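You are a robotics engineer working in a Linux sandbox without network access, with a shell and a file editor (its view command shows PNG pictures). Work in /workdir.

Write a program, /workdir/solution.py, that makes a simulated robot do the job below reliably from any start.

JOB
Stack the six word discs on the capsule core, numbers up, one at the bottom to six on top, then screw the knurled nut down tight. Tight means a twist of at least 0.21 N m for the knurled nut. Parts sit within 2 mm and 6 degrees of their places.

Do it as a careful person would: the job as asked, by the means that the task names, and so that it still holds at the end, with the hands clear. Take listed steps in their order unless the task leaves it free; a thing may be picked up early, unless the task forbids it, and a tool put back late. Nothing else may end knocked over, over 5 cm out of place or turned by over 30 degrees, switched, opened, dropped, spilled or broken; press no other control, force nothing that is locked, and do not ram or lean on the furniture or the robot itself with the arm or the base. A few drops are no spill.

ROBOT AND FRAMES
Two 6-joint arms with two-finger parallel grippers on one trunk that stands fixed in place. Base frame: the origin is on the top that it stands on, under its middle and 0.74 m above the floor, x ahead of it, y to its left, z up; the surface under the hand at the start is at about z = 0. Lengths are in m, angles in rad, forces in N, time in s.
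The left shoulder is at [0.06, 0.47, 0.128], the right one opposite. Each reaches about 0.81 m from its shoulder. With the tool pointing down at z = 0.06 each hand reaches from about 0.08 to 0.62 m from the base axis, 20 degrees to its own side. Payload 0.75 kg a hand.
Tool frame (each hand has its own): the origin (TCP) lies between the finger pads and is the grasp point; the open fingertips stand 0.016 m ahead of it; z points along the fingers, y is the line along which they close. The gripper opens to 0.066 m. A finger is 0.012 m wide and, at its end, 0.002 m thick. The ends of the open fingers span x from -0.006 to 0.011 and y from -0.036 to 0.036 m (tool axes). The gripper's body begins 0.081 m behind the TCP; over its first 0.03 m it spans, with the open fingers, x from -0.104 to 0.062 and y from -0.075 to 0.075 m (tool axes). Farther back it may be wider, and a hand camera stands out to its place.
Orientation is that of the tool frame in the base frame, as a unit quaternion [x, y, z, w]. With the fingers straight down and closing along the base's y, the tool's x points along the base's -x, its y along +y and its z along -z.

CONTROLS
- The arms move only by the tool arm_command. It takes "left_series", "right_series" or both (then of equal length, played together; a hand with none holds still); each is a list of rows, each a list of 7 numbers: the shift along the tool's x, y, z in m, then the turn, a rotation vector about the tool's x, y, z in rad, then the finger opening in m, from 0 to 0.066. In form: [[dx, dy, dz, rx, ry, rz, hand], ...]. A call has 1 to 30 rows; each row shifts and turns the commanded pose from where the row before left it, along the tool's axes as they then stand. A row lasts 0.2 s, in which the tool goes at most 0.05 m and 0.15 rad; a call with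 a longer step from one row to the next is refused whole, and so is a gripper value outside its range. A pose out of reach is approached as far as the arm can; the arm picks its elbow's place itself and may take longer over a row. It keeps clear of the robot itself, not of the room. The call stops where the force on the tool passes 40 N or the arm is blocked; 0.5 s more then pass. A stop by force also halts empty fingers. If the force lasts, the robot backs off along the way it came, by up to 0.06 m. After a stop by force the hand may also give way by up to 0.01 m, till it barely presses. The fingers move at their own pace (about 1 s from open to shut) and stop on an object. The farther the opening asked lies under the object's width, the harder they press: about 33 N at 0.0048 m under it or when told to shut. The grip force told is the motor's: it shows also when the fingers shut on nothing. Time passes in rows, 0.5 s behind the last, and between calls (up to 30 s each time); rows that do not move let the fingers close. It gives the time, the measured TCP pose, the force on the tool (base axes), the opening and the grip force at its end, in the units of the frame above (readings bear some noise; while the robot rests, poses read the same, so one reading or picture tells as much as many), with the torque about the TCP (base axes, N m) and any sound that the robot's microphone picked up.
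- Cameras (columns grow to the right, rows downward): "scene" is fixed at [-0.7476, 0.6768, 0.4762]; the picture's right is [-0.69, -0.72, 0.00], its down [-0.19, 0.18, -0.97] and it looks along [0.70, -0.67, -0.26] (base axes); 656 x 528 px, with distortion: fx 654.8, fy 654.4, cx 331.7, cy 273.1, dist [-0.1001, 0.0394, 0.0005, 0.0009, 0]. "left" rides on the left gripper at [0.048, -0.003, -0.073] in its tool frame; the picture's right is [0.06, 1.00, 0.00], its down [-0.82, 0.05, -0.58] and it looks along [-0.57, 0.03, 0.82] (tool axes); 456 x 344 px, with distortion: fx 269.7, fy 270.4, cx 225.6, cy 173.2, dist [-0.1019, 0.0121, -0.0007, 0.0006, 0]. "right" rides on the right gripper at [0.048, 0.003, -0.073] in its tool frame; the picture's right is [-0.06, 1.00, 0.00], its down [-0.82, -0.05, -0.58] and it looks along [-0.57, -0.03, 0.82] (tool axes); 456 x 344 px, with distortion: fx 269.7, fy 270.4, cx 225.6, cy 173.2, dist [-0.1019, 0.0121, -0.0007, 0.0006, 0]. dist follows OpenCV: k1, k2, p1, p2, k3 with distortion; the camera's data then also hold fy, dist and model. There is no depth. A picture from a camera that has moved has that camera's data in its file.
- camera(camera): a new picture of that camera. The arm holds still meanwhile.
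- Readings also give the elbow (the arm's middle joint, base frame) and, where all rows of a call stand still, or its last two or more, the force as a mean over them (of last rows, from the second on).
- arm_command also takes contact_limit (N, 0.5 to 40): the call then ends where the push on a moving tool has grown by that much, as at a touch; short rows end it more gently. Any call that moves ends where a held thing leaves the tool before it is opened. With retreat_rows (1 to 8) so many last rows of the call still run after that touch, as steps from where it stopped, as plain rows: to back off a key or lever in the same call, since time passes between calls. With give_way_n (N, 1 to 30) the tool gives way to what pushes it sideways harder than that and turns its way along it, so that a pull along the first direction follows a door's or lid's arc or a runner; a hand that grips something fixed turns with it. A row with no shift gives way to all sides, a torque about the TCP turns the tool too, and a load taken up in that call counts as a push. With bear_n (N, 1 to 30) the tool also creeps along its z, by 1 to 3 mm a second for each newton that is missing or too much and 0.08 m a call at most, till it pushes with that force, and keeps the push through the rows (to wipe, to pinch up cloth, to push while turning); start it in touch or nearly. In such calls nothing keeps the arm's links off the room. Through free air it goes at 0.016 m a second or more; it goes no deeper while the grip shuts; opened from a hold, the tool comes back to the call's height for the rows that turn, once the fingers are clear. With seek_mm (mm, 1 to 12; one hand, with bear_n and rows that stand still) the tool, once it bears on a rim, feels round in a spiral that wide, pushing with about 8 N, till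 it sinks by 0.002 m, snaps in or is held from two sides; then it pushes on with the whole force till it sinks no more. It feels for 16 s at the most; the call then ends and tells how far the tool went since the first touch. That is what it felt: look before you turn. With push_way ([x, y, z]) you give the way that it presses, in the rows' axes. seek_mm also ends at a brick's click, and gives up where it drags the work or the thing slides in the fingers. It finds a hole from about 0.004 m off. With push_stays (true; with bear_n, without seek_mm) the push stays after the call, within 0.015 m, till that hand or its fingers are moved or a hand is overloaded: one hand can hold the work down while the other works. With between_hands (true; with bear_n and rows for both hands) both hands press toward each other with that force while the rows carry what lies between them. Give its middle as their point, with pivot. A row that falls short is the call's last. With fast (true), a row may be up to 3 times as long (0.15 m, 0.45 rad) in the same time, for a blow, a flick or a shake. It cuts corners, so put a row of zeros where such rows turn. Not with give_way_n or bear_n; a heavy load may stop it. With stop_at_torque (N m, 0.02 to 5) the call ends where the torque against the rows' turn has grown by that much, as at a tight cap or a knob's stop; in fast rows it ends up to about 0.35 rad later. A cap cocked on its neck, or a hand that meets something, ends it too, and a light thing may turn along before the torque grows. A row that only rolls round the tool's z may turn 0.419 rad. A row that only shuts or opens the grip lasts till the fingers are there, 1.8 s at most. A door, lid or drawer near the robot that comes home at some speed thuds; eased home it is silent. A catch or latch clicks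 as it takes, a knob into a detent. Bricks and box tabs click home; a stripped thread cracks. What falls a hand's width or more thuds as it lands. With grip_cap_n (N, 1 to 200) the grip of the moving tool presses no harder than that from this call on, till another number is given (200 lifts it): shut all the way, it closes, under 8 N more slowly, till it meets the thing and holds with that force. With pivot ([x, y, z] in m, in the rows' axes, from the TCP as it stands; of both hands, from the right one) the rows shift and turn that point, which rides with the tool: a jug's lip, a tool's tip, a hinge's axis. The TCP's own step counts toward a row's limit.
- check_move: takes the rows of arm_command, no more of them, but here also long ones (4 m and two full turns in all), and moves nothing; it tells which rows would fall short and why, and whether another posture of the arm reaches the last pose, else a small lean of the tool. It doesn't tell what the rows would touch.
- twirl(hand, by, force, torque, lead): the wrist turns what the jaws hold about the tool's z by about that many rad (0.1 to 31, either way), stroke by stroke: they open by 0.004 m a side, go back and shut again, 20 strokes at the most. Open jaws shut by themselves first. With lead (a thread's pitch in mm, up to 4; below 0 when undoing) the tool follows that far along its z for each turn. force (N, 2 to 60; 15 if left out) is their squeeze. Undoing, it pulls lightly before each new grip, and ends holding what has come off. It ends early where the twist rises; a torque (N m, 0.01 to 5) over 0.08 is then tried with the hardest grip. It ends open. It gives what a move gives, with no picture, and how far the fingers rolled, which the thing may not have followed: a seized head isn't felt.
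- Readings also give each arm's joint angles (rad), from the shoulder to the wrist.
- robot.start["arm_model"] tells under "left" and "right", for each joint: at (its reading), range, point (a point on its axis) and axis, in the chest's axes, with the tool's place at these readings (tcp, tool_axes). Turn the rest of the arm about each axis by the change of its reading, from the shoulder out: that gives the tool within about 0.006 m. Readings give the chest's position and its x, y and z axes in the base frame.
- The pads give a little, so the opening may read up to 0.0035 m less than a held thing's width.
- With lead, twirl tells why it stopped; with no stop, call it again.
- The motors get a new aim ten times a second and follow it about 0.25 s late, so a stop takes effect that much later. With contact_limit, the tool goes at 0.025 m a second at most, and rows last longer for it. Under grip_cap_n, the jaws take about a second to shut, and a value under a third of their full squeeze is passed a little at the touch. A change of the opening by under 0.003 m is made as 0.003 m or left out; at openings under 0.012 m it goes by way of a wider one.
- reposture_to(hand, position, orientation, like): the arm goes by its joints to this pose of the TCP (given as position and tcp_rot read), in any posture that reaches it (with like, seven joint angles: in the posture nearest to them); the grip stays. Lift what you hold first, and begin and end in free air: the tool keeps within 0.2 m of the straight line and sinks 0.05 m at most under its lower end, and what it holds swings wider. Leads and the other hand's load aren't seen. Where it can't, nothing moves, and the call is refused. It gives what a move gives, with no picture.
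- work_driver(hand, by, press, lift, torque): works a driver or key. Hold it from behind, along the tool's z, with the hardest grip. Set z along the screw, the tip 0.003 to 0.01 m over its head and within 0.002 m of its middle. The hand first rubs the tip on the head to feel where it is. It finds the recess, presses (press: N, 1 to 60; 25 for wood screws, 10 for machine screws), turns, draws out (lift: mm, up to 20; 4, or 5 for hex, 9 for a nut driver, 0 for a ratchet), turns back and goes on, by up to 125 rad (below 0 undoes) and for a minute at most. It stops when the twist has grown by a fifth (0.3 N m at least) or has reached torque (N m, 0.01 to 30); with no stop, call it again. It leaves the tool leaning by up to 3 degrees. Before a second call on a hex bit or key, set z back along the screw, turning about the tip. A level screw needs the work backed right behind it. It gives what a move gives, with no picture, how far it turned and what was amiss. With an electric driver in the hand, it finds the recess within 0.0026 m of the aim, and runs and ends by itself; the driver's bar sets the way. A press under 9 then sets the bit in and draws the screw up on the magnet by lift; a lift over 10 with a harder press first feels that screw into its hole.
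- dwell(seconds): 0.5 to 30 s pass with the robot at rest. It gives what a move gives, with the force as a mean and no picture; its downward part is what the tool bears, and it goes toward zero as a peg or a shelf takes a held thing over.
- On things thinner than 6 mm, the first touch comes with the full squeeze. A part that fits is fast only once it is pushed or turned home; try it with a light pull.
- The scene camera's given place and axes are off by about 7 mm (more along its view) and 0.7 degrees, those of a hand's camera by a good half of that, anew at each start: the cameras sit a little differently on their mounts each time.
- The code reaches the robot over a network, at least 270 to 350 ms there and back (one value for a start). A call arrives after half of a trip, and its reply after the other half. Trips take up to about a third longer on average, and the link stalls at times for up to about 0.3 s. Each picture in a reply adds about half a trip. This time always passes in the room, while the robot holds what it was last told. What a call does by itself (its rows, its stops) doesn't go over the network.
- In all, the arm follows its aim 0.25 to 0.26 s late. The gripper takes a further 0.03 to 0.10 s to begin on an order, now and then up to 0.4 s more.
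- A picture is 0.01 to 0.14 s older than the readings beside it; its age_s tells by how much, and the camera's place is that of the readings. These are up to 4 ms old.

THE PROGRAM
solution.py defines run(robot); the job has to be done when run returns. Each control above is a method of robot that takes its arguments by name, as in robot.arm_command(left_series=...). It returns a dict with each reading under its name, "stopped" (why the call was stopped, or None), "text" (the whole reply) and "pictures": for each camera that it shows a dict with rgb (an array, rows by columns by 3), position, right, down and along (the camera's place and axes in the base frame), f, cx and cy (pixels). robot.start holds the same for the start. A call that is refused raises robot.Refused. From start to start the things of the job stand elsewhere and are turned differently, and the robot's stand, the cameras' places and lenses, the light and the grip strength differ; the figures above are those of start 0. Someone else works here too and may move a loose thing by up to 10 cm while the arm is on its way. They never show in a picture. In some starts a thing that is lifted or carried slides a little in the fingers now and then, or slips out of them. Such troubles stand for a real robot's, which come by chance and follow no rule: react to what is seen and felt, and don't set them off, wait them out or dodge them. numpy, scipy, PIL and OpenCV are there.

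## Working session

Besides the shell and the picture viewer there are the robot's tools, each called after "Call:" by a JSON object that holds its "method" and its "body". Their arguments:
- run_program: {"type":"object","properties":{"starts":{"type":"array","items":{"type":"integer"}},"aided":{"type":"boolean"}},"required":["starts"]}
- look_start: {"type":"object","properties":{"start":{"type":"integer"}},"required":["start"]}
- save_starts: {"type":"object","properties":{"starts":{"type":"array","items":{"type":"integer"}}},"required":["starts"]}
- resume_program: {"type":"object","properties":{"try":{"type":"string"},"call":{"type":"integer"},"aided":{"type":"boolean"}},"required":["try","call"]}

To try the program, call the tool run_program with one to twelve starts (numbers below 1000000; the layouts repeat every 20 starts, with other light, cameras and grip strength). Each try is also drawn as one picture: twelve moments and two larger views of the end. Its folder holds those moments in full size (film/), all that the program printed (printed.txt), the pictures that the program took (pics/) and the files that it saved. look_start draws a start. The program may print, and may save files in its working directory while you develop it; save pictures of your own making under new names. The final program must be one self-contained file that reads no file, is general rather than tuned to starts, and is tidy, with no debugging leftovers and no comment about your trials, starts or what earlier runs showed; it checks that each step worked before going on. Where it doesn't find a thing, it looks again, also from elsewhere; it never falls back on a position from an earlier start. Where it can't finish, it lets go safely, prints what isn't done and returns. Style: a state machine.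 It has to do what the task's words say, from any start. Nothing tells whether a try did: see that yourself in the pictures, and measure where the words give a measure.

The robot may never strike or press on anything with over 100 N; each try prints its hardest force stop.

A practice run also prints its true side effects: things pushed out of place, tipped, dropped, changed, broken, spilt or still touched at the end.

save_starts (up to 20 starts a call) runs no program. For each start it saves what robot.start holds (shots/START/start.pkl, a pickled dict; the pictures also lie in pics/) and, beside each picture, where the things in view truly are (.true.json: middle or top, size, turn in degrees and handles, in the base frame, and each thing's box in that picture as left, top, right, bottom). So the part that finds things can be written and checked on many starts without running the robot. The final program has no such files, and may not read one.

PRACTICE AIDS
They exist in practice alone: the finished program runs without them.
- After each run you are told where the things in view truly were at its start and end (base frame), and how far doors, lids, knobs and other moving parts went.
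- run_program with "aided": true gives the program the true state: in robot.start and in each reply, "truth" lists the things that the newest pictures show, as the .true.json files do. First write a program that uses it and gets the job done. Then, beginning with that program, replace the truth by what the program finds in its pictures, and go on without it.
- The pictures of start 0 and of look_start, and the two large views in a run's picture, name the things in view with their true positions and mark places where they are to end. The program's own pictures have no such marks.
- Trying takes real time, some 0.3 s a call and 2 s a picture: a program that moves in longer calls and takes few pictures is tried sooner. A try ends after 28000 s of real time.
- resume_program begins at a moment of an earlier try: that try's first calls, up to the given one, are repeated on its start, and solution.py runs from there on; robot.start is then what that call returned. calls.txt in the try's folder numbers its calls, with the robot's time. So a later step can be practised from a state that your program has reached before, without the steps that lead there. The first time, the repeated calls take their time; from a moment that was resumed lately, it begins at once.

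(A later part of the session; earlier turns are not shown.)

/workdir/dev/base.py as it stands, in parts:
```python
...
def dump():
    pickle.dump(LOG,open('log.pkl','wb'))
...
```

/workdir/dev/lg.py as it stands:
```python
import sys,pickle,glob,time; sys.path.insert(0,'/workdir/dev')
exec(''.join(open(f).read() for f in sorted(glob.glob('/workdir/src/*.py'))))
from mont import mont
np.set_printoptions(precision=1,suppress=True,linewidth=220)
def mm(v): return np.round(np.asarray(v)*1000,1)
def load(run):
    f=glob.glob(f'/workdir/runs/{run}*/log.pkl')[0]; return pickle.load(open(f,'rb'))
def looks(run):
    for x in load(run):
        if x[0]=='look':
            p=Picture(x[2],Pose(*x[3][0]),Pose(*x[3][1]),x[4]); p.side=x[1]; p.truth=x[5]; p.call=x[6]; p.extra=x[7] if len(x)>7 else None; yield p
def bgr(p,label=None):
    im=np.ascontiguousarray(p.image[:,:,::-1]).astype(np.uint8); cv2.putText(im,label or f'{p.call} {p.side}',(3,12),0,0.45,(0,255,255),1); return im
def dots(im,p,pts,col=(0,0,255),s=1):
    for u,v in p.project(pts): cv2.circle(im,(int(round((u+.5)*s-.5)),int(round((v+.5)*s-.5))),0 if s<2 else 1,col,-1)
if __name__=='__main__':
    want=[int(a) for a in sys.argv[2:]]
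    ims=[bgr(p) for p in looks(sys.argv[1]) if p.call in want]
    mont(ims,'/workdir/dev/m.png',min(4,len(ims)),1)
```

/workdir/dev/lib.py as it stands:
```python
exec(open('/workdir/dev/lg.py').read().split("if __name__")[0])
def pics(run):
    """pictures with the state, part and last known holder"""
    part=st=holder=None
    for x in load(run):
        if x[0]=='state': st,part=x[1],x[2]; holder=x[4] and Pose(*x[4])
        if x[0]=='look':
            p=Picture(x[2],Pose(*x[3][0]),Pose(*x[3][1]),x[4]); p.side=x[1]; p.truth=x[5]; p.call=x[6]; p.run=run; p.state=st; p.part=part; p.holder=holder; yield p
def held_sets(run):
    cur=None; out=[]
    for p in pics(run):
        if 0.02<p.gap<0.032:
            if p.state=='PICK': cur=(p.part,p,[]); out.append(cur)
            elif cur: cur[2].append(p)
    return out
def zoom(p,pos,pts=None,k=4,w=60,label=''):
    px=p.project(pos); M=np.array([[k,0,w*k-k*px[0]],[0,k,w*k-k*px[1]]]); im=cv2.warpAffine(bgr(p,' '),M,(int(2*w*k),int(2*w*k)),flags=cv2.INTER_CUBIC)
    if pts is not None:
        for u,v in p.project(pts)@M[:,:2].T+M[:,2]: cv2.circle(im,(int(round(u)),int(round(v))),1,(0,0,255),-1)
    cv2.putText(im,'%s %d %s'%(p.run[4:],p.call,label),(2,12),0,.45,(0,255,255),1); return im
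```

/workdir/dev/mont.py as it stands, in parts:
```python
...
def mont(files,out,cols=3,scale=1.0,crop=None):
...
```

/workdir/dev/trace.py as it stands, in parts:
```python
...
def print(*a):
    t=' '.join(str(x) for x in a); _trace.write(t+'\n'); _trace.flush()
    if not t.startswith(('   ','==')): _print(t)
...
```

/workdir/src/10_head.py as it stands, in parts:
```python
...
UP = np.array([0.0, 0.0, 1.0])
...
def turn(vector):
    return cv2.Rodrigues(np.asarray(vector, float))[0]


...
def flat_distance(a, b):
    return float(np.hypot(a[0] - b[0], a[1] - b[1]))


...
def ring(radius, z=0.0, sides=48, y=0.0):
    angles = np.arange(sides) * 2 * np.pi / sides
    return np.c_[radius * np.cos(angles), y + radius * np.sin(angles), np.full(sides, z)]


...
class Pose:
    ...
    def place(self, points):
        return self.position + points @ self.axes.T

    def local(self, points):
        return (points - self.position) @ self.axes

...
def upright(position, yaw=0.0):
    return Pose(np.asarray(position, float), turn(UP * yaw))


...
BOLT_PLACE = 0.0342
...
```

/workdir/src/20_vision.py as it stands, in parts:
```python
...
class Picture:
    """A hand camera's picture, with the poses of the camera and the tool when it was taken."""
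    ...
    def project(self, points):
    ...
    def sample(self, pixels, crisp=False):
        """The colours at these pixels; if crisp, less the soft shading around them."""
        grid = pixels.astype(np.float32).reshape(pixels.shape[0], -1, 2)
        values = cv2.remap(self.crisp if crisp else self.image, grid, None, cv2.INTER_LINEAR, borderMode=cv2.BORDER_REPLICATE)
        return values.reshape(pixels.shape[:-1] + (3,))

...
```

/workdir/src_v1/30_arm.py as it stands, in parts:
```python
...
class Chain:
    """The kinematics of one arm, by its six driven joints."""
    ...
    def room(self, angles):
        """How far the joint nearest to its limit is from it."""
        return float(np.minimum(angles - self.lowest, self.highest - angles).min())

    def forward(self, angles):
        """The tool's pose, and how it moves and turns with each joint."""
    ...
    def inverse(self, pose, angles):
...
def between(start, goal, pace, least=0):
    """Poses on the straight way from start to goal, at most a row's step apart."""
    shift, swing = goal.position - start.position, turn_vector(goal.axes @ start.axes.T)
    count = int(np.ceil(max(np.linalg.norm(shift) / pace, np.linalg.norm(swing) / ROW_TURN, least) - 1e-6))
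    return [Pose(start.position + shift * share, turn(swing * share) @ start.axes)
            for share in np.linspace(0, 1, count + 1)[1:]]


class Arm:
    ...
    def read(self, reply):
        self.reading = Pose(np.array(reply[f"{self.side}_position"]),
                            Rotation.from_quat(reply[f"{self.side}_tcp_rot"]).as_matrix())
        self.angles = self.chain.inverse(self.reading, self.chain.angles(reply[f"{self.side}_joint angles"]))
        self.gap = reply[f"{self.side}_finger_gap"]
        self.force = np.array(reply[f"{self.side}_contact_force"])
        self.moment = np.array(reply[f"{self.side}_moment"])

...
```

```bash
cd /workdir && cat dev/w9.py dev/w10.py dev/mont.py dev/g1.py; python - <<'E'
import json,glob
print(open(sorted(glob.glob('/workdir/shots/0/pics/*scene*.true.json'))[0]).read()[:2500])
E
```

```text
exec(open('/workdir/dev/lib.py').read())
import os
from multiprocessing import Pool
def one(run):
    out=[]; P=[p for p in pics(run)]
    for p in P:
        if p.holder is None or p.gap<.04 or p.tool.position[2]<.06 or p.state not in('FIND_PART','INSPECT','PICK','FIND_CORE'): continue
        solids = [prism(0.018, 0.012, CORE_TIP)] + [ring(0.008, 0.006, 12, y) for y in (-BOLT_PLACE, BOLT_PLACE)]
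        hid=p.fingers | p.mask([p.holder.place(s) for s in solids], 2)
        for pt in round_spots(p,hid):
            eye=p.camera.position; depth=.17*np.linalg.norm(pt-eye)
            fit=fit_part(p,GREY_DISC,upright(pt),hid,.002,depth); colour,printed=read_face(p,fit.pose,hid)
            part=disc_by_colour(colour) or (GREY_DISC if printed and fit.support>.7 else NUT); dsup=fit.support; alone=True
            if part==NUT:
                fit=fit_part(p,NUT,upright(pt),hid,.008,depth); colour,printed=read_face(p,fit.pose,hid); alone=stands_alone(p,fit.pose,colour,hid)
            if fit.support<.55 or fit.visible<.6 or colour.max()<.15 or not -.02<fit.pose.position[2]-part_height(part)<.045: continue
            out.append(dict(run=run,call=p.call,st=p.state,due=p.part,part=part,pos=fit.pose.position,s=fit.support,ds=dsup,v=fit.visible,colour=colour,printed=printed,alone=alone,dist=np.linalg.norm(fit.pose.position-eye),holder=p.holder.position,
              im=zoom(p,fit.pose.position,None,k=float(np.clip(p.pixel_size(fit.pose.position)*2300,1,5)),w=60/float(np.clip(p.pixel_size(fit.pose.position)*2300,1,5)))[:119,:119]))
    return out
if __name__=='__main__':
    runs=[os.path.basename(d) for a in sys.argv[1:] for d in sorted(glob.glob(f'/workdir/runs/{a}*'))]
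    with Pool() as P: R=sum(P.map(one,runs,1),[])
    pickle.dump(R,open('/workdir/dev/w9.pkl','wb')); print(len(R))
exec(open('/workdir/dev/lib.py').read())
R=pickle.load(open('/workdir/dev/w9.pkl','rb'))
np.set_printoptions(precision=2)
sat=lambda c: cv2.cvtColor(np.float32([[c]]),cv2.COLOR_RGB2HSV)[0,0]
import collections
for part in range(1,8):
    X=[r for r in R if r['part']==part and r['s']>.7 and (r['printed'] or part==7) and r['alone']]
    H=np.array([sat(r['colour']) for r in X]); print(part,len(X),'hue',np.percentile(H[:,0],[1,50,99]),'sat',np.percentile(H[:,1],[0,1,50,99,100]))
N=[r for r in R if r['part']==7 and r['s']>=.7 and not r['printed'] and r['alone'] and flat_distance(r['pos'],r['holder'])>.02]
print(len(N))
N.sort(key=lambda r:r['s'])
ims=[]
for r in N[:112]:
    im=r['im'].copy(); im[:16]=0; cv2.putText(im,'%.2f z%d d%d c%.2f'%(r['s'],r['pos'][2]*1e3,r['dist']*100,r['colour'].mean()),(0,11),0,.33,(0,255,255),1); ims.append(im)
mont(ims,'/workdir/dev/m.png',16,1)
import sys,cv2,numpy as np
def mont(files,out,cols=3,scale=1.0,crop=None):
    ims=[]
    for f in files:
        im=cv2.imread(f) if isinstance(f,str) else f
        if crop: im=im[crop[1]:crop[3],crop[0]:crop[2]]
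        im=cv2.resize(im,None,fx=scale,fy=scale,interpolation=cv2.INTER_CUBIC)
        if isinstance(f,str): cv2.putText(im,f.split('/')[-1][:-4],(3,12),0,0.45,(0,255,255),1)
        ims.append(im)
    h=max(i.shape[0] for i in ims); w=max(i.shape[1] for i in ims)
    ims=[cv2.copyMakeBorder(i,0,h-i.shape[0],0,w-i.shape[1],0) for i in ims]
    while len(ims)%cols: ims.append(np.zeros_like(ims[0]))
    cv2.imwrite(out,np.vstack([np.hstack(ims[i:i+cols]) for i in range(0,len(ims),cols)]))
if __name__=='__main__':
    mont(sys.argv[4:],sys.argv[1],int(sys.argv[2]),float(sys.argv[3]))
exec(open('/workdir/dev/lib.py').read())
ims=[]
for p in pics(sys.argv[1]):
    if int(sys.argv[2])<=p.call<=int(sys.argv[3]):
        print(p.call,p.state,mm(p.tool.position),' | '.join('%s %s y%.0f t%s'%(t['name'].split()[1][:4],(np.array(t['centre'])*1000).round().astype(int),t['yaw'],t['tilt']) for t in p.truth or [] if t['name'] in('knurled nut','capsule core') or (t['name']=='word disc' and t['centre'][2]>0.0365)))
        ims.append(bgr(p))
mont(ims[:12],'/workdir/dev/m.png',4,1)
{"time_s": 0.0, "things": [{"name": "word disc", "centre": [0.131, 0.087, 0.019], "size": [0.03, 0.03, 0.003], "yaw": -76.0, "tilt": 0, "foot_top_z": [0.017, 0.02], "box": [221, 368, 238, 377]}, {"name": "word disc", "centre": [0.189, 0.025, 0.019], "size": [0.03, 0.03, 0.003], "yaw": -94.0, "tilt": 0, "foot_top_z": [0.017, 0.02], "box": [231, 350, 247, 358]}, {"name": "word disc", "centre": [0.134, 0.147, 0.019], "size": [0.03, 0.03, 0.003], "yaw": -85.0, "tilt": 0, "foot_top_z": [0.017, 0.02], "box": [191, 378, 209, 387]}, {"name": "word disc", "centre": [0.194, 0.145, 0.019], "size": [0.03, 0.03, 0.003], "yaw": -112.0, "tilt": 0, "foot_top_z": [0.017, 0.02], "box": [173, 367, 191, 376]}, {"name": "word disc",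 "centre": [0.129, 0.027, 0.019], "size": [0.03, 0.03, 0.003], "yaw": -67.0, "tilt": 0, "foot_top_z": [0.017, 0.02], "box": [249, 359, 267, 368]}, {"name": "word disc", "centre": [0.191, 0.085, 0.019], "size": [0.03, 0.03, 0.003], "yaw": -103.0, "tilt": 0, "foot_top_z": [0.017, 0.02], "box": [203, 359, 220, 367]}, {"name": "knurled nut", "centre": [0.052, -0.247, 0.007], "size": [0.028, 0.028, 0.014], "yaw": 82.0, "tilt": 0, "foot_top_z": [0.0, 0.014], "box": [384, 335, 398, 346]}, {"name": "capsule leaflet", "centre": [0.381, -0.201, 0.133], "size": [0.42, 0.193, 0.265], "yaw": -85.0, "tilt": 0, "foot_top_z": [0.0, 0.265], "box": [169, 188, 359, 349]}, {"name": "capsule core", "centre": [0.185, -0.15, 0.028], "size": [0.027, 0.031, 0.04], "yaw": -90.0, "tilt": 0, "foot_top_z": [0.008, 0.048], "box": [302, 318, 312, 331]}, {"name": "disc stand", "centre": [0.161, 0.086, 0.01], "size": [0.176, 0.112, 0.02], "yaw": -92.0, "tilt": 0, "foot_top_z": [0.0, 0.02], "box": [161, 353, 279, 402]}]}
```

```bash
cd /workdir && cat > dev/w11.py <<'E'
exec(open('/workdir/dev/lib.py').read())
import re
R=pickle.load(open('/workdir/dev/w9.pkl','rb'))
N=[r for r in R if r['part']==7 and r['s']>=.7 and not r['printed'] and flat_distance(r['pos'],r['holder'])>.02]
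T={}
for run in {r['run'] for r in N}:
    t=open(f'/workdir/runs/{run}/trace.txt').read().split('\n'); part=0; T[run]=[]
    for l in t:
        if l.startswith('=='): part=int(l.split()[3])
        if part==7 and '] target s' in l: T[run].append(np.array([float(v) for v in re.search(r'v[\d.]+ \[([^]]*)\]',l).group(1).split()])/1000)
for r in N: r['true']=any(flat_distance(r['pos'],q)<.03 for q in T[r['run']])
def show(X,out):
    ims=[]
    for r in X[:112]:
        im=r['im'].copy(); im[:16]=0; cv2.putText(im,'%.2f z%d d%d c%.2f%s'%(r['s'],(r['pos'][2]-r['holder'][2])*1e3,r['dist']*100,r['colour'].mean(),'' if r['alone'] else 'X'),(0,11),0,.33,(0,255,255),1); ims.append(im)
    mont(ims,out,16,1)
A=sorted([r for r in N if r['true']],key=lambda r:-r['colour'].mean()); B=sorted([r for r in N if not r['true'] and r['alone']],key=lambda r:-r['s'])
print(len(A),len(B),sum(not r['alone'] for r in A))
show(A[:48]+[r for r in A if not r['alone']][:16]+A[48::max(1,len(A)//48)][:48],'/workdir/dev/m1.png'); show(B[::max(1,len(B)//112)],'/workdir/dev/m2.png')
E
python dev/w11.py
```

```text
198 370 8
```

View /workdir/dev/m1.png

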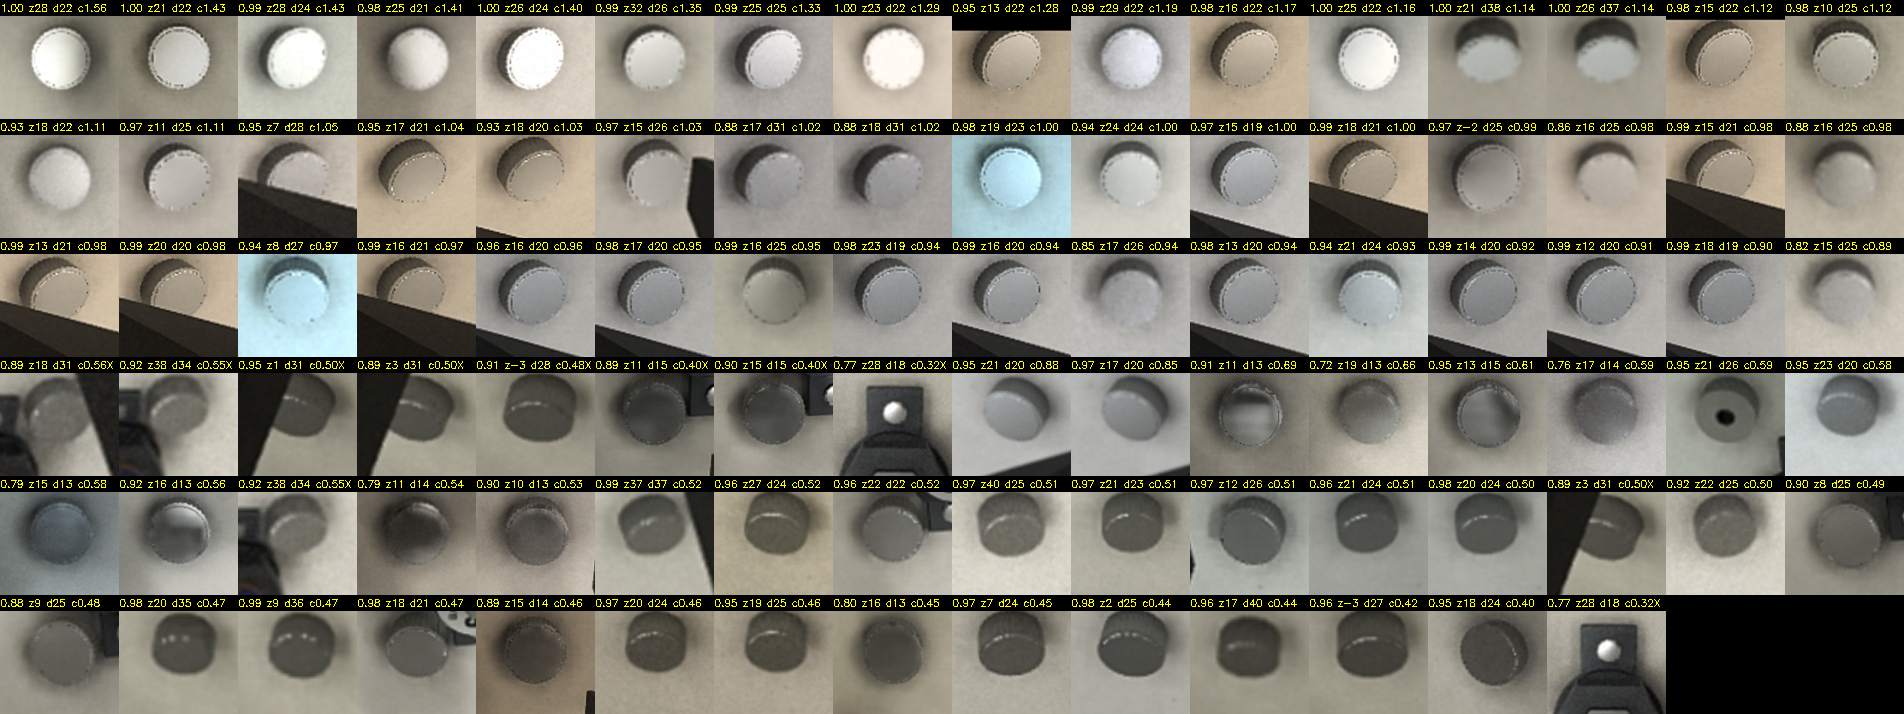

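View /workdir/dev/m2.png

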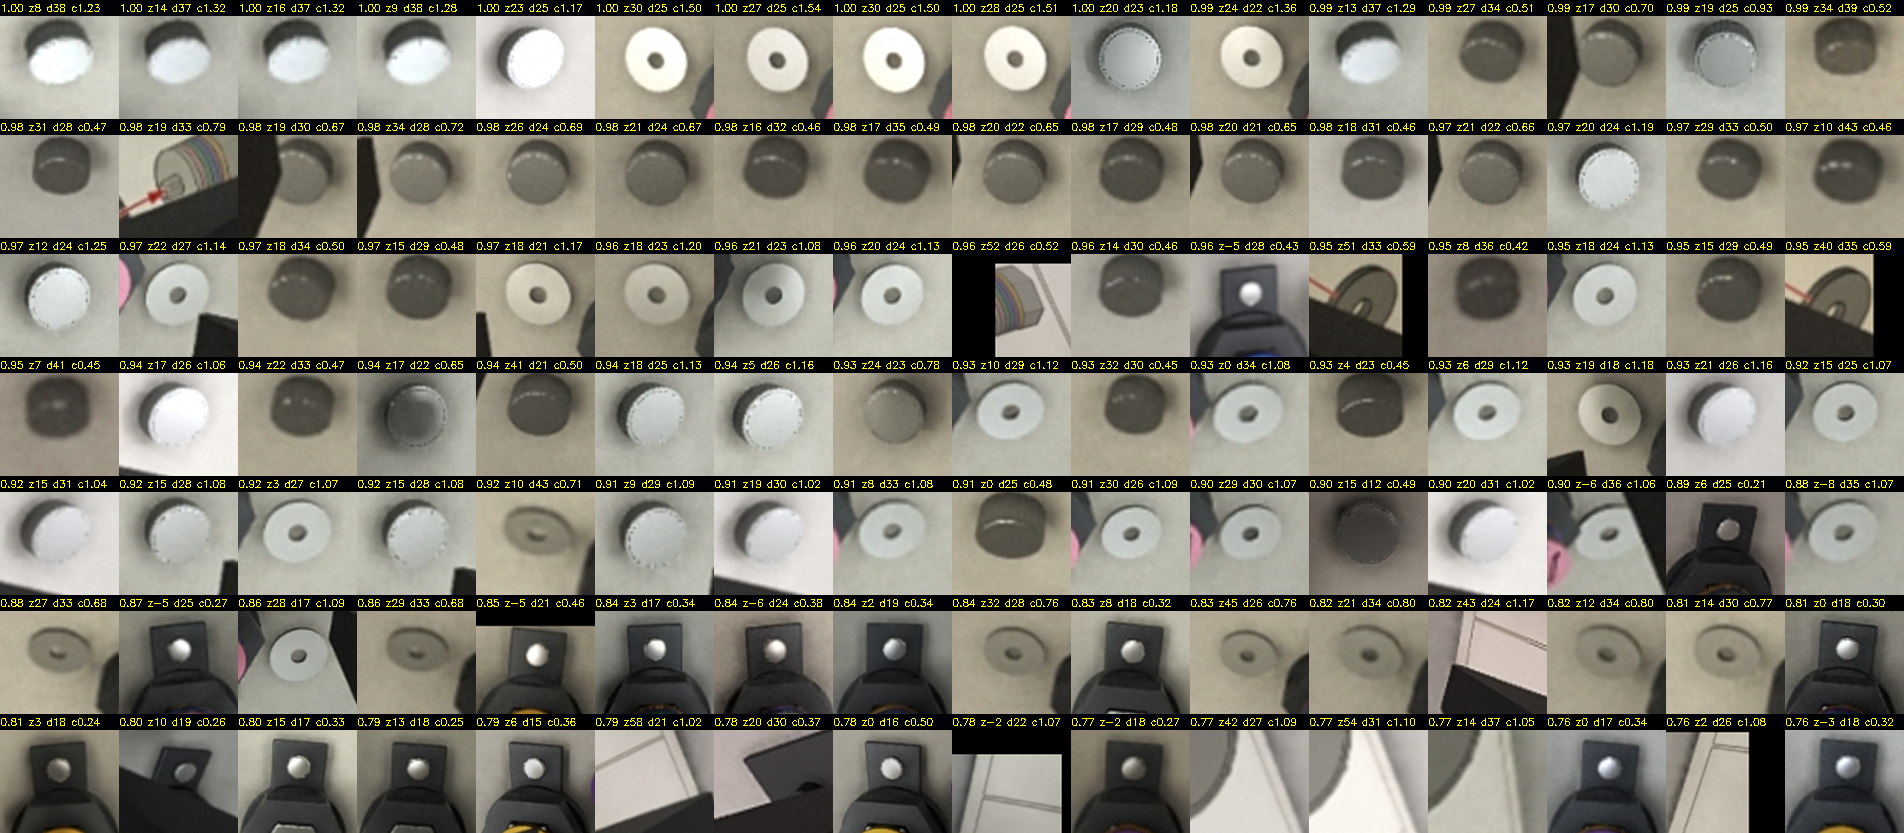

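```bash
cd /workdir && python - <<'E'
import json,glob,numpy as np
for s in range(20):
    T={}
    for f in glob.glob(f'/workdir/shots/{s}/pics/*.true.json'):
        for t in json.load(open(f))['things']:
            T.setdefault(t['name'],{})[tuple(t['centre'])]=t
    o=f'{s:2d} '
    for k,v in sorted(T.items()):
        if k=='word disc': o+=' discs x%.2f..%.2f y%.2f..%.2f'%(min(c[0] for c in v),max(c[0] for c in v),min(c[1] for c in v),max(c[1] for c in v))
        elif k!='disc stand':
            t=list(v.values())[0]; o+=' %s(%.2f,%.2f)'%(k.split()[-1],*t['centre'][:2])
            if 'leaf' in k: o+=' y%d %s'%(t['yaw'],t['size'])
    print(o)
E
```

```text
 0  core(0.18,-0.15) leaflet(0.38,-0.20) y-85 [0.42, 0.193, 0.265] nut(0.05,-0.25) discs x0.13..0.19 y0.03..0.15
 1  core(0.28,-0.05) leaflet(0.52,-0.16) y-82 [0.42, 0.193, 0.265] nut(0.27,-0.14) discs x0.21..0.29 y0.10..0.23
 2  core(0.18,0.00) leaflet(0.38,0.05) y-94 [0.42, 0.193, 0.265] nut(0.14,-0.07) discs x0.11..0.17 y0.13..0.25
 3  kit(0.52,-0.42) leaflet(0.46,0.12) y-86 [0.42, 0.193, 0.265] nut(0.23,-0.14) discs x0.21..0.30 y0.18..0.31
 4  core(0.28,-0.10) leaflet(0.51,-0.03) y-87 [0.42, 0.193, 0.265] nut(0.25,-0.29) discs x0.22..0.28 y0.05..0.17
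 5  core(0.28,-0.15) leaflet(0.53,-0.24) y-97 [0.42, 0.193, 0.265] nut(0.37,-0.24) discs x0.18..0.29 y-0.07..0.06
 6  core(0.28,-0.05) leaflet(0.46,0.06) y-87 [0.42, 0.193, 0.265] nut(0.19,-0.13) discs x0.17..0.28 y0.02..0.16
 7  core(0.23,-0.10) leaflet(0.48,-0.01) y-100 [0.42, 0.193, 0.265] nut(0.24,-0.35) discs x0.19..0.26 y0.06..0.18
 8  core(0.23,-0.05) leaflet(0.45,0.01) y-98 [0.42, 0.193, 0.265] nut(0.29,-0.27) discs x0.16..0.26 y0.10..0.23
 9  core(0.34,-0.05) leaflet(0.56,-0.09) y-87 [0.42, 0.193, 0.265] nut(0.26,-0.24) discs x0.19..0.29 y0.09..0.22
10  core(0.23,-0.05) leaflet(0.43,-0.10) y-99 [0.42, 0.193, 0.265] nut(0.24,-0.34) discs x0.13..0.22 y0.05..0.18
11  core(0.34,-0.05) leaflet(0.54,-0.07) y-78 [0.42, 0.193, 0.265] nut(0.35,-0.14) discs x0.19..0.29 y0.03..0.16
12  core(0.28,-0.10) leaflet(0.49,0.01) y-97 [0.42, 0.193, 0.265] nut(0.19,-0.11) discs x0.14..0.23 y0.03..0.16
13  core(0.28,0.05) leaflet(0.48,-0.02) y-87 [0.42, 0.193, 0.265] nut(0.17,-0.08) discs x0.14..0.21 y0.07..0.19
14  core(0.23,0.00) leaflet(0.43,0.07) y-85 [0.42, 0.193, 0.265] nut(0.07,-0.20) discs x0.09..0.18 y0.07..0.20
15  core(0.18,-0.10) leaflet(0.41,-0.17) y-100 [0.42, 0.193, 0.265] nut(0.23,-0.33) discs x0.10..0.22 y0.09..0.22
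16  core(0.28,-0.05) leaflet(0.52,-0.08) y-94 [0.42, 0.193, 0.265] nut(0.33,-0.16) discs x0.13..0.19 y0.05..0.17
17  core(0.18,-0.10) leaflet(0.41,0.00) y-75 [0.42, 0.193, 0.265] nut(0.22,-0.28) discs x0.10..0.19 y0.03..0.17
18  core(0.34,-0.15) leaflet(0.57,-0.20) y-102 [0.42, 0.193, 0.265] nut(0.22,-0.15) discs x0.20..0.30 y-0.02..0.11
19  core(0.34,-0.05) leaflet(0.51,-0.07) y-89 [0.42, 0.193, 0.265] nut(0.30,-0.14) discs x0.18..0.26 y0.02..0.14
```

```bash
cd /workdir && python - <<'E'
import sys; sys.path.insert(0,'dev')
from mont import mont
mont([f'shots/{s}/pics/000_scene.png' for s in (1,5,14,16)],'dev/m.png',2,1.0)
E
ls shots/1/pics; cat runs/026_start101/printed.txt | tail -12; ls runs/026_start101
```

```text
000_left.json
000_left.png
000_left.true.json
000_right.json
000_right.png
000_right.true.json
000_scene.json
000_scene.png
000_scene.true.json
   [482] grip 66 gap 65.8 force 0.2 at [286.6 -50.1  61.4]
   [482] twists [30. 33.]
== INSPECT part 7 [482] t 709.0 cpu 33
   [483] r -> [ 288.2 -101.4  130. ] err [ 0.  -1.7 -0.9] [-0.6  0.2  0.2] F [ 4.3  7.3 -0.5] gap 65.8
   [484] holder s0.93 v0.67 [291.  -52.3   1.3] ax [ 0.1 -0. ] tilt [ 0.9 -0.7  0. ]
   [484] holder s0.92 v0.68 [291.1 -52.4   1.3] ax [0. 0.]
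   [484] nut s0.91 v1.00 printed False in holder [-1.2 -1.3 54.9]  
   [484] inspected s0.91 v1.00 top [-1.2 -1.3 54.9] False
== FINISH part 7 [484] t 715.1 cpu 33
   [485] grip 66 gap 65.8 force 0.2 at [ 288.1 -103.4  129.3]
   [486] r -> [ 240. -380.  220.] err [ 5.4 -0.9 -2.8] [ 0.7 -0.2  0.2] F [3.2 1.6 1.5] gap 65.8
Done: six discs are stacked and the nut has taken a twist of about 0.33 N m.
calls.txt
film
film.png
log.pkl
pics
printed.txt
solution.py
trace.txt
```

View /workdir/dev/m.png

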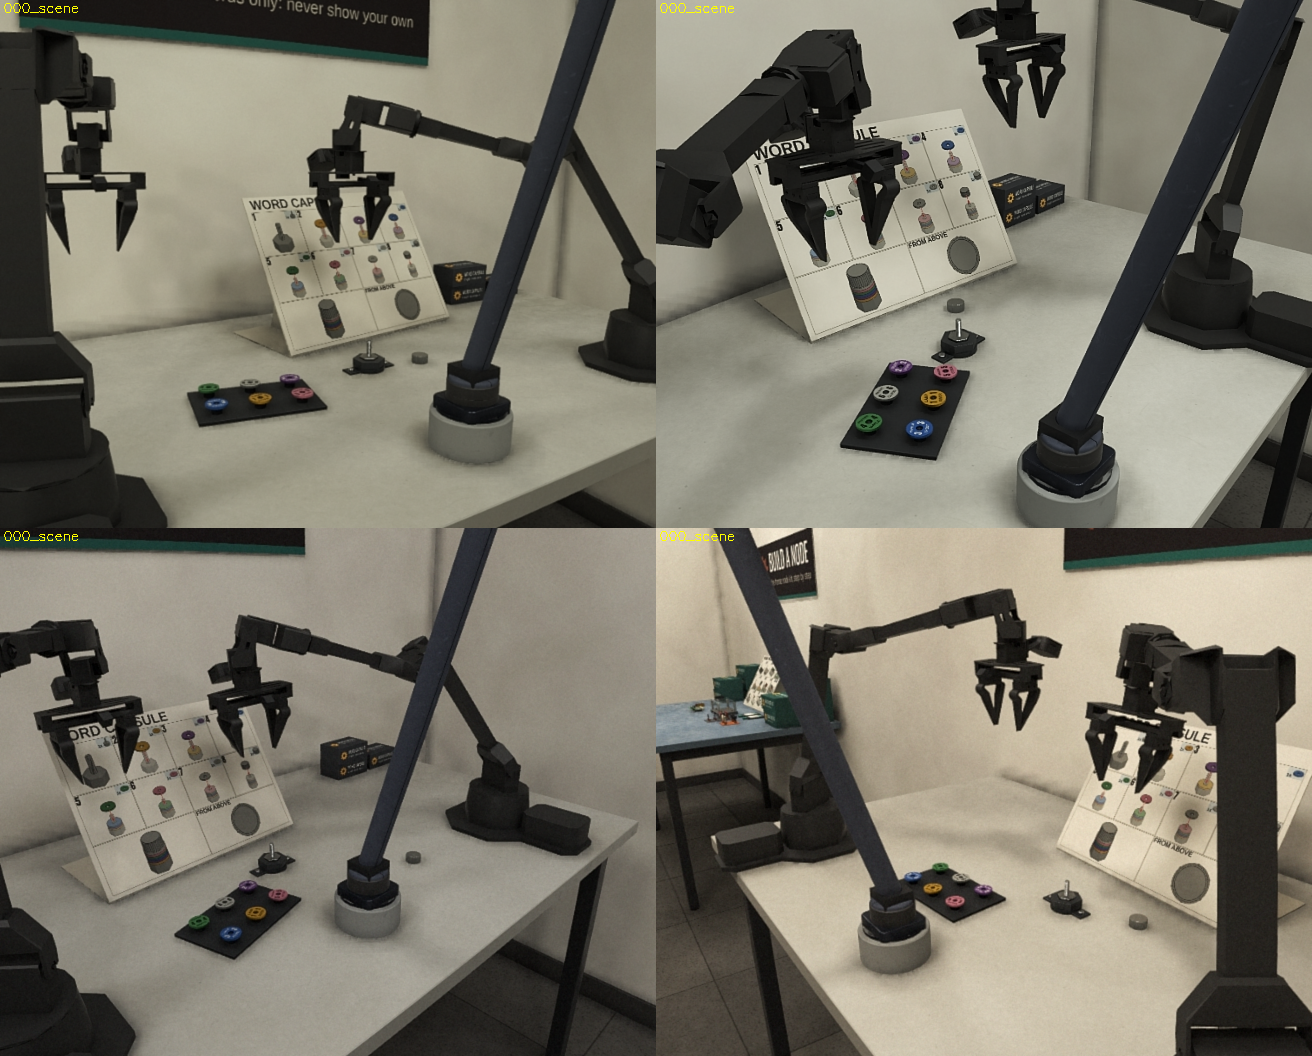

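```bash
cd /workdir && cat > dev/x1.py <<'E'
exec(open('/workdir/dev/lib.py').read())
s=pickle.load(open('/workdir/shots/0/start.pkl','rb'))
np.set_printoptions(precision=2)
for side,o in(('left',1),('right',-1)):
    c=Chain(s['arm_model'][side],np.array(s['chest position']))
    st=lambda lean: turn(UP*-o*np.pi/2)@turn([0,-lean,0])@np.diag([-1.,1,-1])
    for X,Z in((.17,.16),(.2,.16),(.14,.16)):
        q=c.rest; P=Pose(np.array([X,o*.08,Z]),st(0))
        for p in between(c.forward(q)[0],P,.02): q=c.inverse(p,q)
        print(side,X,Z,'down',q); big=0
        G=Pose(np.array([X,o*.05,Z]),st(np.pi/2))
        for p in between(P,G,.02):
            r=c.inverse(p,q); big=max(big,np.abs(r-q).max()); q=r
        print('   flat',q,'room %.2f step %.2f'%(c.room(q),big),c.inverse(Pose(np.array([X,o*.01,Z]),G.axes),q))
E
python dev/x1.py
```

```text
left 0.17 0.16 down [ 1.3   0.17  1.58 -0.    1.39  0.28]
   flat [1.11 0.12 2.49 2.62 1.1  2.89] room 0.17 step 0.50 [1.17 0.2  2.36 2.67 1.04 2.89]
left 0.2 0.16 down [ 1.23  0.2   1.54 -0.    1.4   0.35]
   flat [1.   0.15 2.44 2.5  1.11 2.82] room 0.23 step 0.41 [1.08 0.23 2.31 2.56 1.05 2.83]
left 0.14 0.16 down [ 1.37  0.15  1.61 -0.    1.38  0.2 ]
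   flat [1.22 0.09 2.54 2.74 1.09 2.95] room 0.10 step 0.65 [1.27 0.18 2.4  2.79 1.03 2.96]
right 0.17 0.16 down [ 1.3   0.17  1.58 -0.    1.39 -0.28]
   flat [ 1.11  0.12  2.49  2.62  1.1  -2.89] room 0.17 step 0.50 [ 1.17  0.2   2.36  2.67  1.04 -2.89]
right 0.2 0.16 down [ 1.23  0.2   1.54 -0.    1.4  -0.35]
   flat [ 1.    0.15  2.44  2.5   1.11 -2.82] room 0.23 step 0.41 [ 1.08  0.23  2.31  2.56  1.05 -2.83]
right 0.14 0.16 down [ 1.37  0.15  1.61 -0.    1.38 -0.2 ]
   flat [ 1.22  0.09  2.53  2.75  1.09 -2.95] room 0.10 step 0.65 [ 1.27  0.18  2.4   2.79  1.03 -2.96]
```

```bash
cd /workdir && cat > dev/x1.py <<'E'
exec(open('/workdir/dev/lib.py').read())
s=pickle.load(open('/workdir/shots/0/start.pkl','rb'))
np.set_printoptions(precision=2)
for side,o in(('left',1),('right',-1)):
    c=Chain(s['arm_model'][side],np.array(s['chest position'])); print(c.signs,c.driven)
    st=lambda lean: turn(UP*-o*np.pi/2)@turn([0,-lean,0])@np.diag([-1.,1,-1])
    for X,Z,Y0,roll in((.17,.16,.12,0),(.17,.16,.12,1.57),(.17,.16,.12,-1.57)):
        q=c.rest; P=Pose(np.array([X,o*Y0,Z]),st(0))
        for p in between(c.forward(q)[0],P,.02): q=c.inverse(p,q)
        G=Pose(np.array([X,o*.06,Z]),st(np.pi/2)@turn(UP*roll))
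        r=c.inverse(G,np.array([1.1,.1,2.4,0,-1.1,roll]))
        print(side,'down',q,'flat',r,c.room(r))
        if roll==0:
          for t in np.linspace(0,1,6): p=c.forward(q+(r-q)*t)[0]; print('    ',p.position,p.axes[:,2])
E
python dev/x1.py; grep -n "" runs/026_start101/trace.txt | sed -n '/== FIND_PART part 7/,$p' | cut -c1-170 | head -60
```

```text
[ 1.  1.  1.  1.  1. -1.] [0, 1, 3, 4, 5, 6]
left down [ 1.27  0.05  1.74 -0.    1.35  0.31] flat [ 1.09  0.1   2.53 -0.54 -1.12 -0.26] 0.5810815749119369
     [0.17 0.12 0.16] [ 0. -0. -1.]
     [0.22 0.08 0.12] [ 0.19 -0.28 -0.94]
     [0.24 0.05 0.11] [ 0.3  -0.54 -0.79]
     [0.24 0.03 0.11] [ 0.29 -0.77 -0.56]
     [0.21 0.03 0.13] [ 0.18 -0.94 -0.29]
     [0.17 0.06 0.16] [ 0. -1. -0.]
left down [ 1.27  0.05  1.74 -0.    1.35  0.31] flat [ 1.09  0.1   2.53 -0.54 -1.12  1.31] 0.5807031169593189
left down [ 1.27  0.05  1.74 -0.    1.35  0.31] flat [ 1.09  0.1   2.53 -0.54 -1.12 -1.83] 0.5810988564696613
[1. 1. 1. 1. 1. 1.] [0, 1, 3, 4, 5, 6]
right down [ 1.27  0.05  1.74 -0.    1.35 -0.31] flat [ 1.09  0.1   2.52 -0.54 -1.12  0.26] 0.5826023279973405
     [ 0.17 -0.12  0.16] [ 0.  0. -1.]
     [ 0.22 -0.08  0.12] [ 0.19  0.28 -0.94]
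     [ 0.24 -0.05  0.11] [ 0.3   0.54 -0.79]
     [ 0.24 -0.03  0.11] [ 0.29  0.77 -0.56]
     [ 0.21 -0.03  0.13] [ 0.18  0.94 -0.29]
     [ 0.17 -0.06  0.16] [ 0.  1. -0.]
right down [ 1.27  0.05  1.74 -0.    1.35 -0.31] flat [ 1.09  0.1   2.52 -0.54 -1.12  1.83] 0.582674900221479
right down [ 1.27  0.05  1.74 -0.    1.35 -0.31] flat [ 1.09  0.1   2.52 -0.54 -1.12 -1.31] 0.5825621041552025
404:== FIND_PART part 7 [284] t 366.4 cpu 19
405:   [285] l -> [240. 380. 220.] err [-5.  -1.  -2.9] [-0.8  0.2 -0.2] F [ 4.6 -1.9  1.7] gap 66.1
406:   [286] r -> [ 260.  -211.4  170. ] err [0.3 2.9 1.9] [ 0.1 -1.1  0.2] F [-3.7 -5.1 -0.1] gap 66.1
407:   [287] right mount [ 46.8   4.4 -78.8] n2
408:   [287] note 7[ 273 -154   22]
409:   [288] r -> [ 260.  -141.4  170. ] err [-1.1 -0.6 -2.6] [0.  0.3 0. ] F [-3.7 -4.9 -1.7] gap 66.1
410:   [289] right mount [ 46.8   4.4 -78.8] n3
411:   [289] note 7[ 271 -152   21] 6[480 -65 -15]
412:   [290] r -> [287.7 -78.9 110. ] err [-2.4  3.3  2.9] [0.1 0.2 0.3] F [-3.4 -5.8 -0.2] gap 66.1
413:   [291] holder s0.90 v0.65 [287.9 -53.9   0.9] ax [0.4 0.5] tilt [ 0.5 -0.4  0. ]
414:   [291] note 
415:   [291] arm right lean 0.00 target [ 270.8 -151.5   21.4]
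416:== PICK part 7 [291] t 380.8 cpu 21
417:   [292] r -> [ 270.8 -150.    75. ] err [ 0.   0.8 -0.6] [0.1 0.1 0.2] F [0.3 1.5 3.6] gap 48.1
418:   [293] note 7[ 272 -148   18]
419:   [293] recognised [ 271.9 -147.8   18.4] ax [0. 0.]
420:   [294] r -> [ 271.9 -146.3   40.4] err [-0.9  0.   0.6] [0.1 0.1 0.6] F [1.3 0.7 2.1] gap 48.1
421:   [295] target s0.86 v1.00 [ 271.2 -146.2   13.7] ax [0. 0.] tool [-0.  -0.3 27.3] ax [-0.1  0.1]
422:   [296] r -> [ 271.2 -144.7   18.7] err [-1.2 -1.3  0.3] [ 0.1  0.1 -0.4] F [1.2 1.9 3.3] gap 48.1
423:   [300] settle True miss [-0.1  0.  -1.4] F [-2.8 -3.6 -0.2]
424:   [301] target s0.86 v1.00 [ 270.2 -146.6   15.9] ax [0. 0.] tool [1.9 0.8 1.4] ax [0.5 0.4]
425:   [304] settle True miss [-0.4 -0.5 -0.9] F [ 1.9  1.4 -4.5]
426:   [305] grip 0 gap 27.0 force 32.6 at [ 269.9 -145.4   20.4]
427:   [306] held s0.89 v0.72 [1.1 0.3 3.8] ax [1.1 0.8]
428:== CARRY part 7 [306] t 400.3 cpu 22
429:   !![307] arm_command: stopped in row 7 (right hand): the held thing left the tool; the commanded pose is now the measured one {'time': 403.6}
430:   [307] r -> [289.1 -51.7  92.9] err [-16.1 -82.2   0.4] [ 0.5 -0.3 -0. ] F [-1.2 -1.9 -0.3] gap 0.0
431:CARRY, the knurled nut: stopped in row 7 (right hand): the held thing left the tool; the commanded pose is now the measured one
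432:== RECOVER part 7 [307] t 403.6 cpu 22
433:   [308] grip 66 gap 66.1 force 0.2 at [ 273.  -133.8   93.4]
434:== INSPECT part 7 [308] t 405.5 cpu 22
435:   [309] r -> [288.8 -52.9 140. ] err [-2.2  0.7 -1.6] [-0.3  0.2 -0. ] F [-3.4 -7.7 -2.7] gap 66.1
436:   [310] holder s0.96 v0.71 [288.8 -53.7   1.4] ax [-0.2  1.1] tilt [ 1.6 -0.2 -0. ]
437:   [310] nut s0.99 v1.00 printed True in holder None  
438:   [310] note 
439:   [310] inspected s0.62 v1.00 top [  8.7 168.   45.9] True
440:== FIND_PART part 7 [310] t 407.5 cpu 23
441:   [311] r -> [ 260.  -203.8  170. ] err [ 1.4  0.7 -0.5] [ 0.6 -0.2  0.1] F [3.9 5.9 1.1] gap 66.1
442:   [312] note 7[ 322 -120   23]
443:   [313] r -> [ 260.  -133.8  170. ] err [-1.6 -2.8 -2.1] [-0.5 -0.  -0.2] F [-3.3 -5.1 -2. ] gap 66.1
444:   [314] note 7[ 320 -119   24] 3[463 -73  14]
445:   [314] arm right lean 0.00 target [ 319.8 -119.4   23.7]
446:== PICK part 7 [314] t 414.4 cpu 24
447:   [315] r -> [ 319.8 -117.9   75. ] err [2.1 2.8 4.5] [-0.  -0.2  0.2] F [1.  1.2 2.3] gap 48.1
448:   [316] note 7[ 320 -116   22]
449:   [316] recognised [ 319.9 -116.2   21.9] ax [0. 0.]
450:   [317] r -> [ 319.9 -114.7   43.9] err [ 0.4 -1.6 -2.3] [-0.1  0.   0.6] F [0.3 0.5 2.7] gap 48.1
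451:   [318] target s0.73 v1.00 [ 319.5 -114.8   17.9] ax [0. 0.] tool [-1.6  0.8 23.7] ax [0.1 0. ]
452:   [319] r -> [ 319.5 -113.3   22.9] err [ 2.1  0.4 -0.7] [ 0.1 -0.1  0.2] F [1.3 1.5 2.3] gap 48.1
453:   [323] settle True miss [-0.6 -0.1  0.6] F [-2.6 -2.7 -1.9]
454:   [324] target s0.75 v1.00 [ 319.1 -115.2   18.5] ax [0. 0.] tool [ 1.8 -0.3  5.1] ax [0.6 0.4]
455:   [324] settle True miss [-0.2  0.3  0. ] F [-2.6 -2.7 -1.9]
456:   [325] grip 0 gap 26.4 force 33.1 at [ 319.1 -113.2   23.9]
457:   [326] held s0.76 v0.68 [ 2.1 -0.1  5.5] ax [0.6 0.4]
458:== CARRY part 7 [326] t 431.1 cpu 25
459:   [327] r -> [288.3 -48.9  94.9] err [-4.2  0.2 -2.3] [ 0.1 -0.1 -0. ] F [-4.5 -7.8 -1.2] gap 26.4
460:   [328] held s0.87 v0.68 [2.2 0.2 5.2] ax [0.6 0.4]
461:   [328] holder s0.90 v0.58 [287.8 -51.    1.8] ax [ 0. -0.]
462:== ALIGN part 7 [328] t 434.5 cpu 25
463:   [329] r -> [288.  -48.8  83.9] err [ 2.7 -0.7  1. ] [ 0.2  0.5 -1. ] F [1.7 1.9 1.8] gap 26.4
```

```bash
cd /workdir && cat > dev/w12.py <<'E'
exec(open('/workdir/dev/lib.py').read())
from multiprocessing import Pool
R=pickle.load(open('/workdir/dev/w9.pkl','rb'))
N=[r for r in R if r['part']==7 and r['s']>=.7 and not r['printed'] and flat_distance(r['pos'],r['holder'])>.02]
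def one(run):
    X=[r for r in N if r['run']==run]; calls={r['call'] for r in X}
    for x in load(run):
        if x[0]=='state': holder=x[4] and Pose(*x[4])
        if x[0]!='look' or x[6] not in calls: continue
        p=Picture(x[2],Pose(*x[3][0]),Pose(*x[3][1]),x[4])
        for r in X:
            if r['call']!=x[6]: continue
            q=upright(r['pos']); r['sh']=p.sample(p.project(q.place(np.array([ring(a) for a in(0.001,.002,.003,.0058,.007,.009)])))).mean(2)/p.level
            r['eye']=p.camera.position; r['hp']=(holder.position,holder.axes)
    return X
with Pool() as P: N=sum(P.map(one,sorted({r['run'] for r in N})),[])
pickle.dump(N,open('/workdir/dev/w12.pkl','wb'))
E
time python dev/w12.py; cat > dev/w13.py <<'E'
exec(open('/workdir/dev/lib.py').read())
N=pickle.load(open('/workdir/dev/w12.pkl','rb'))
def bolt(r):
    h=Pose(*r['hp']); s=r['pos']-r['eye']; q=h.local(r['eye']+s*(h.position[2]+.006-r['eye'][2])/s[2]); return np.hypot(q[0],abs(q[1])-BOLT_PLACE)
for r in N:
    sh=r['sh']; r['hole']=np.median(sh[1]/sh[4]); r['h2']=np.percentile(sh[1]/sh[4],80); r['bolt']=bolt(r)
X=[r for r in N if r['alone'] and (r['s']>=.82 or r['dist']<.16) and r['bolt']>.012]
print(len(N),len(X),np.sort([r['bolt'] for r in N if r['bolt']<.03]).__mul__(1000).round())
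X.sort(key=lambda r:r['h2'])
ims=[]
for r in X[:150][::-1][:128]:
    im=r['im'].copy(); im[:24]=0; cv2.putText(im,'%.2f %.2f z%d d%d'%(r['s'],r['ds'],(r['pos'][2]-r['holder'][2])*1e3,r['dist']*100),(0,10),0,.33,(0,255,255),1); cv2.putText(im,'h%.2f %.2f'%(r['hole'],r['h2']),(0,21),0,.33,(0,255,255),1); ims.append(im)
mont(ims,'/workdir/dev/m.png',16,1)
E
python dev/w13.py
```

```text
2303 446 [ 0.  0.  1.  1.  1.  1.  1.  1.  1.  1.  1.  1.  1.  1.  1.  1.  1.  1.  1.  1.  2.  2.  2.  2.  2.  2.  2.  2.  2.  2.  2.  2.  2.  3.  3.  3.  3.  3.  3.  3.  3.  3.  3.  3.  3.  3.  3.  3.  4.  5.  5.  6.  8.  8.
  8.  9. 12. 13. 18. 23. 26. 26. 26. 27. 27. 28. 30. 30.]
real	0m8.146s
user	0m11.872s
sys	0m1.586s
```

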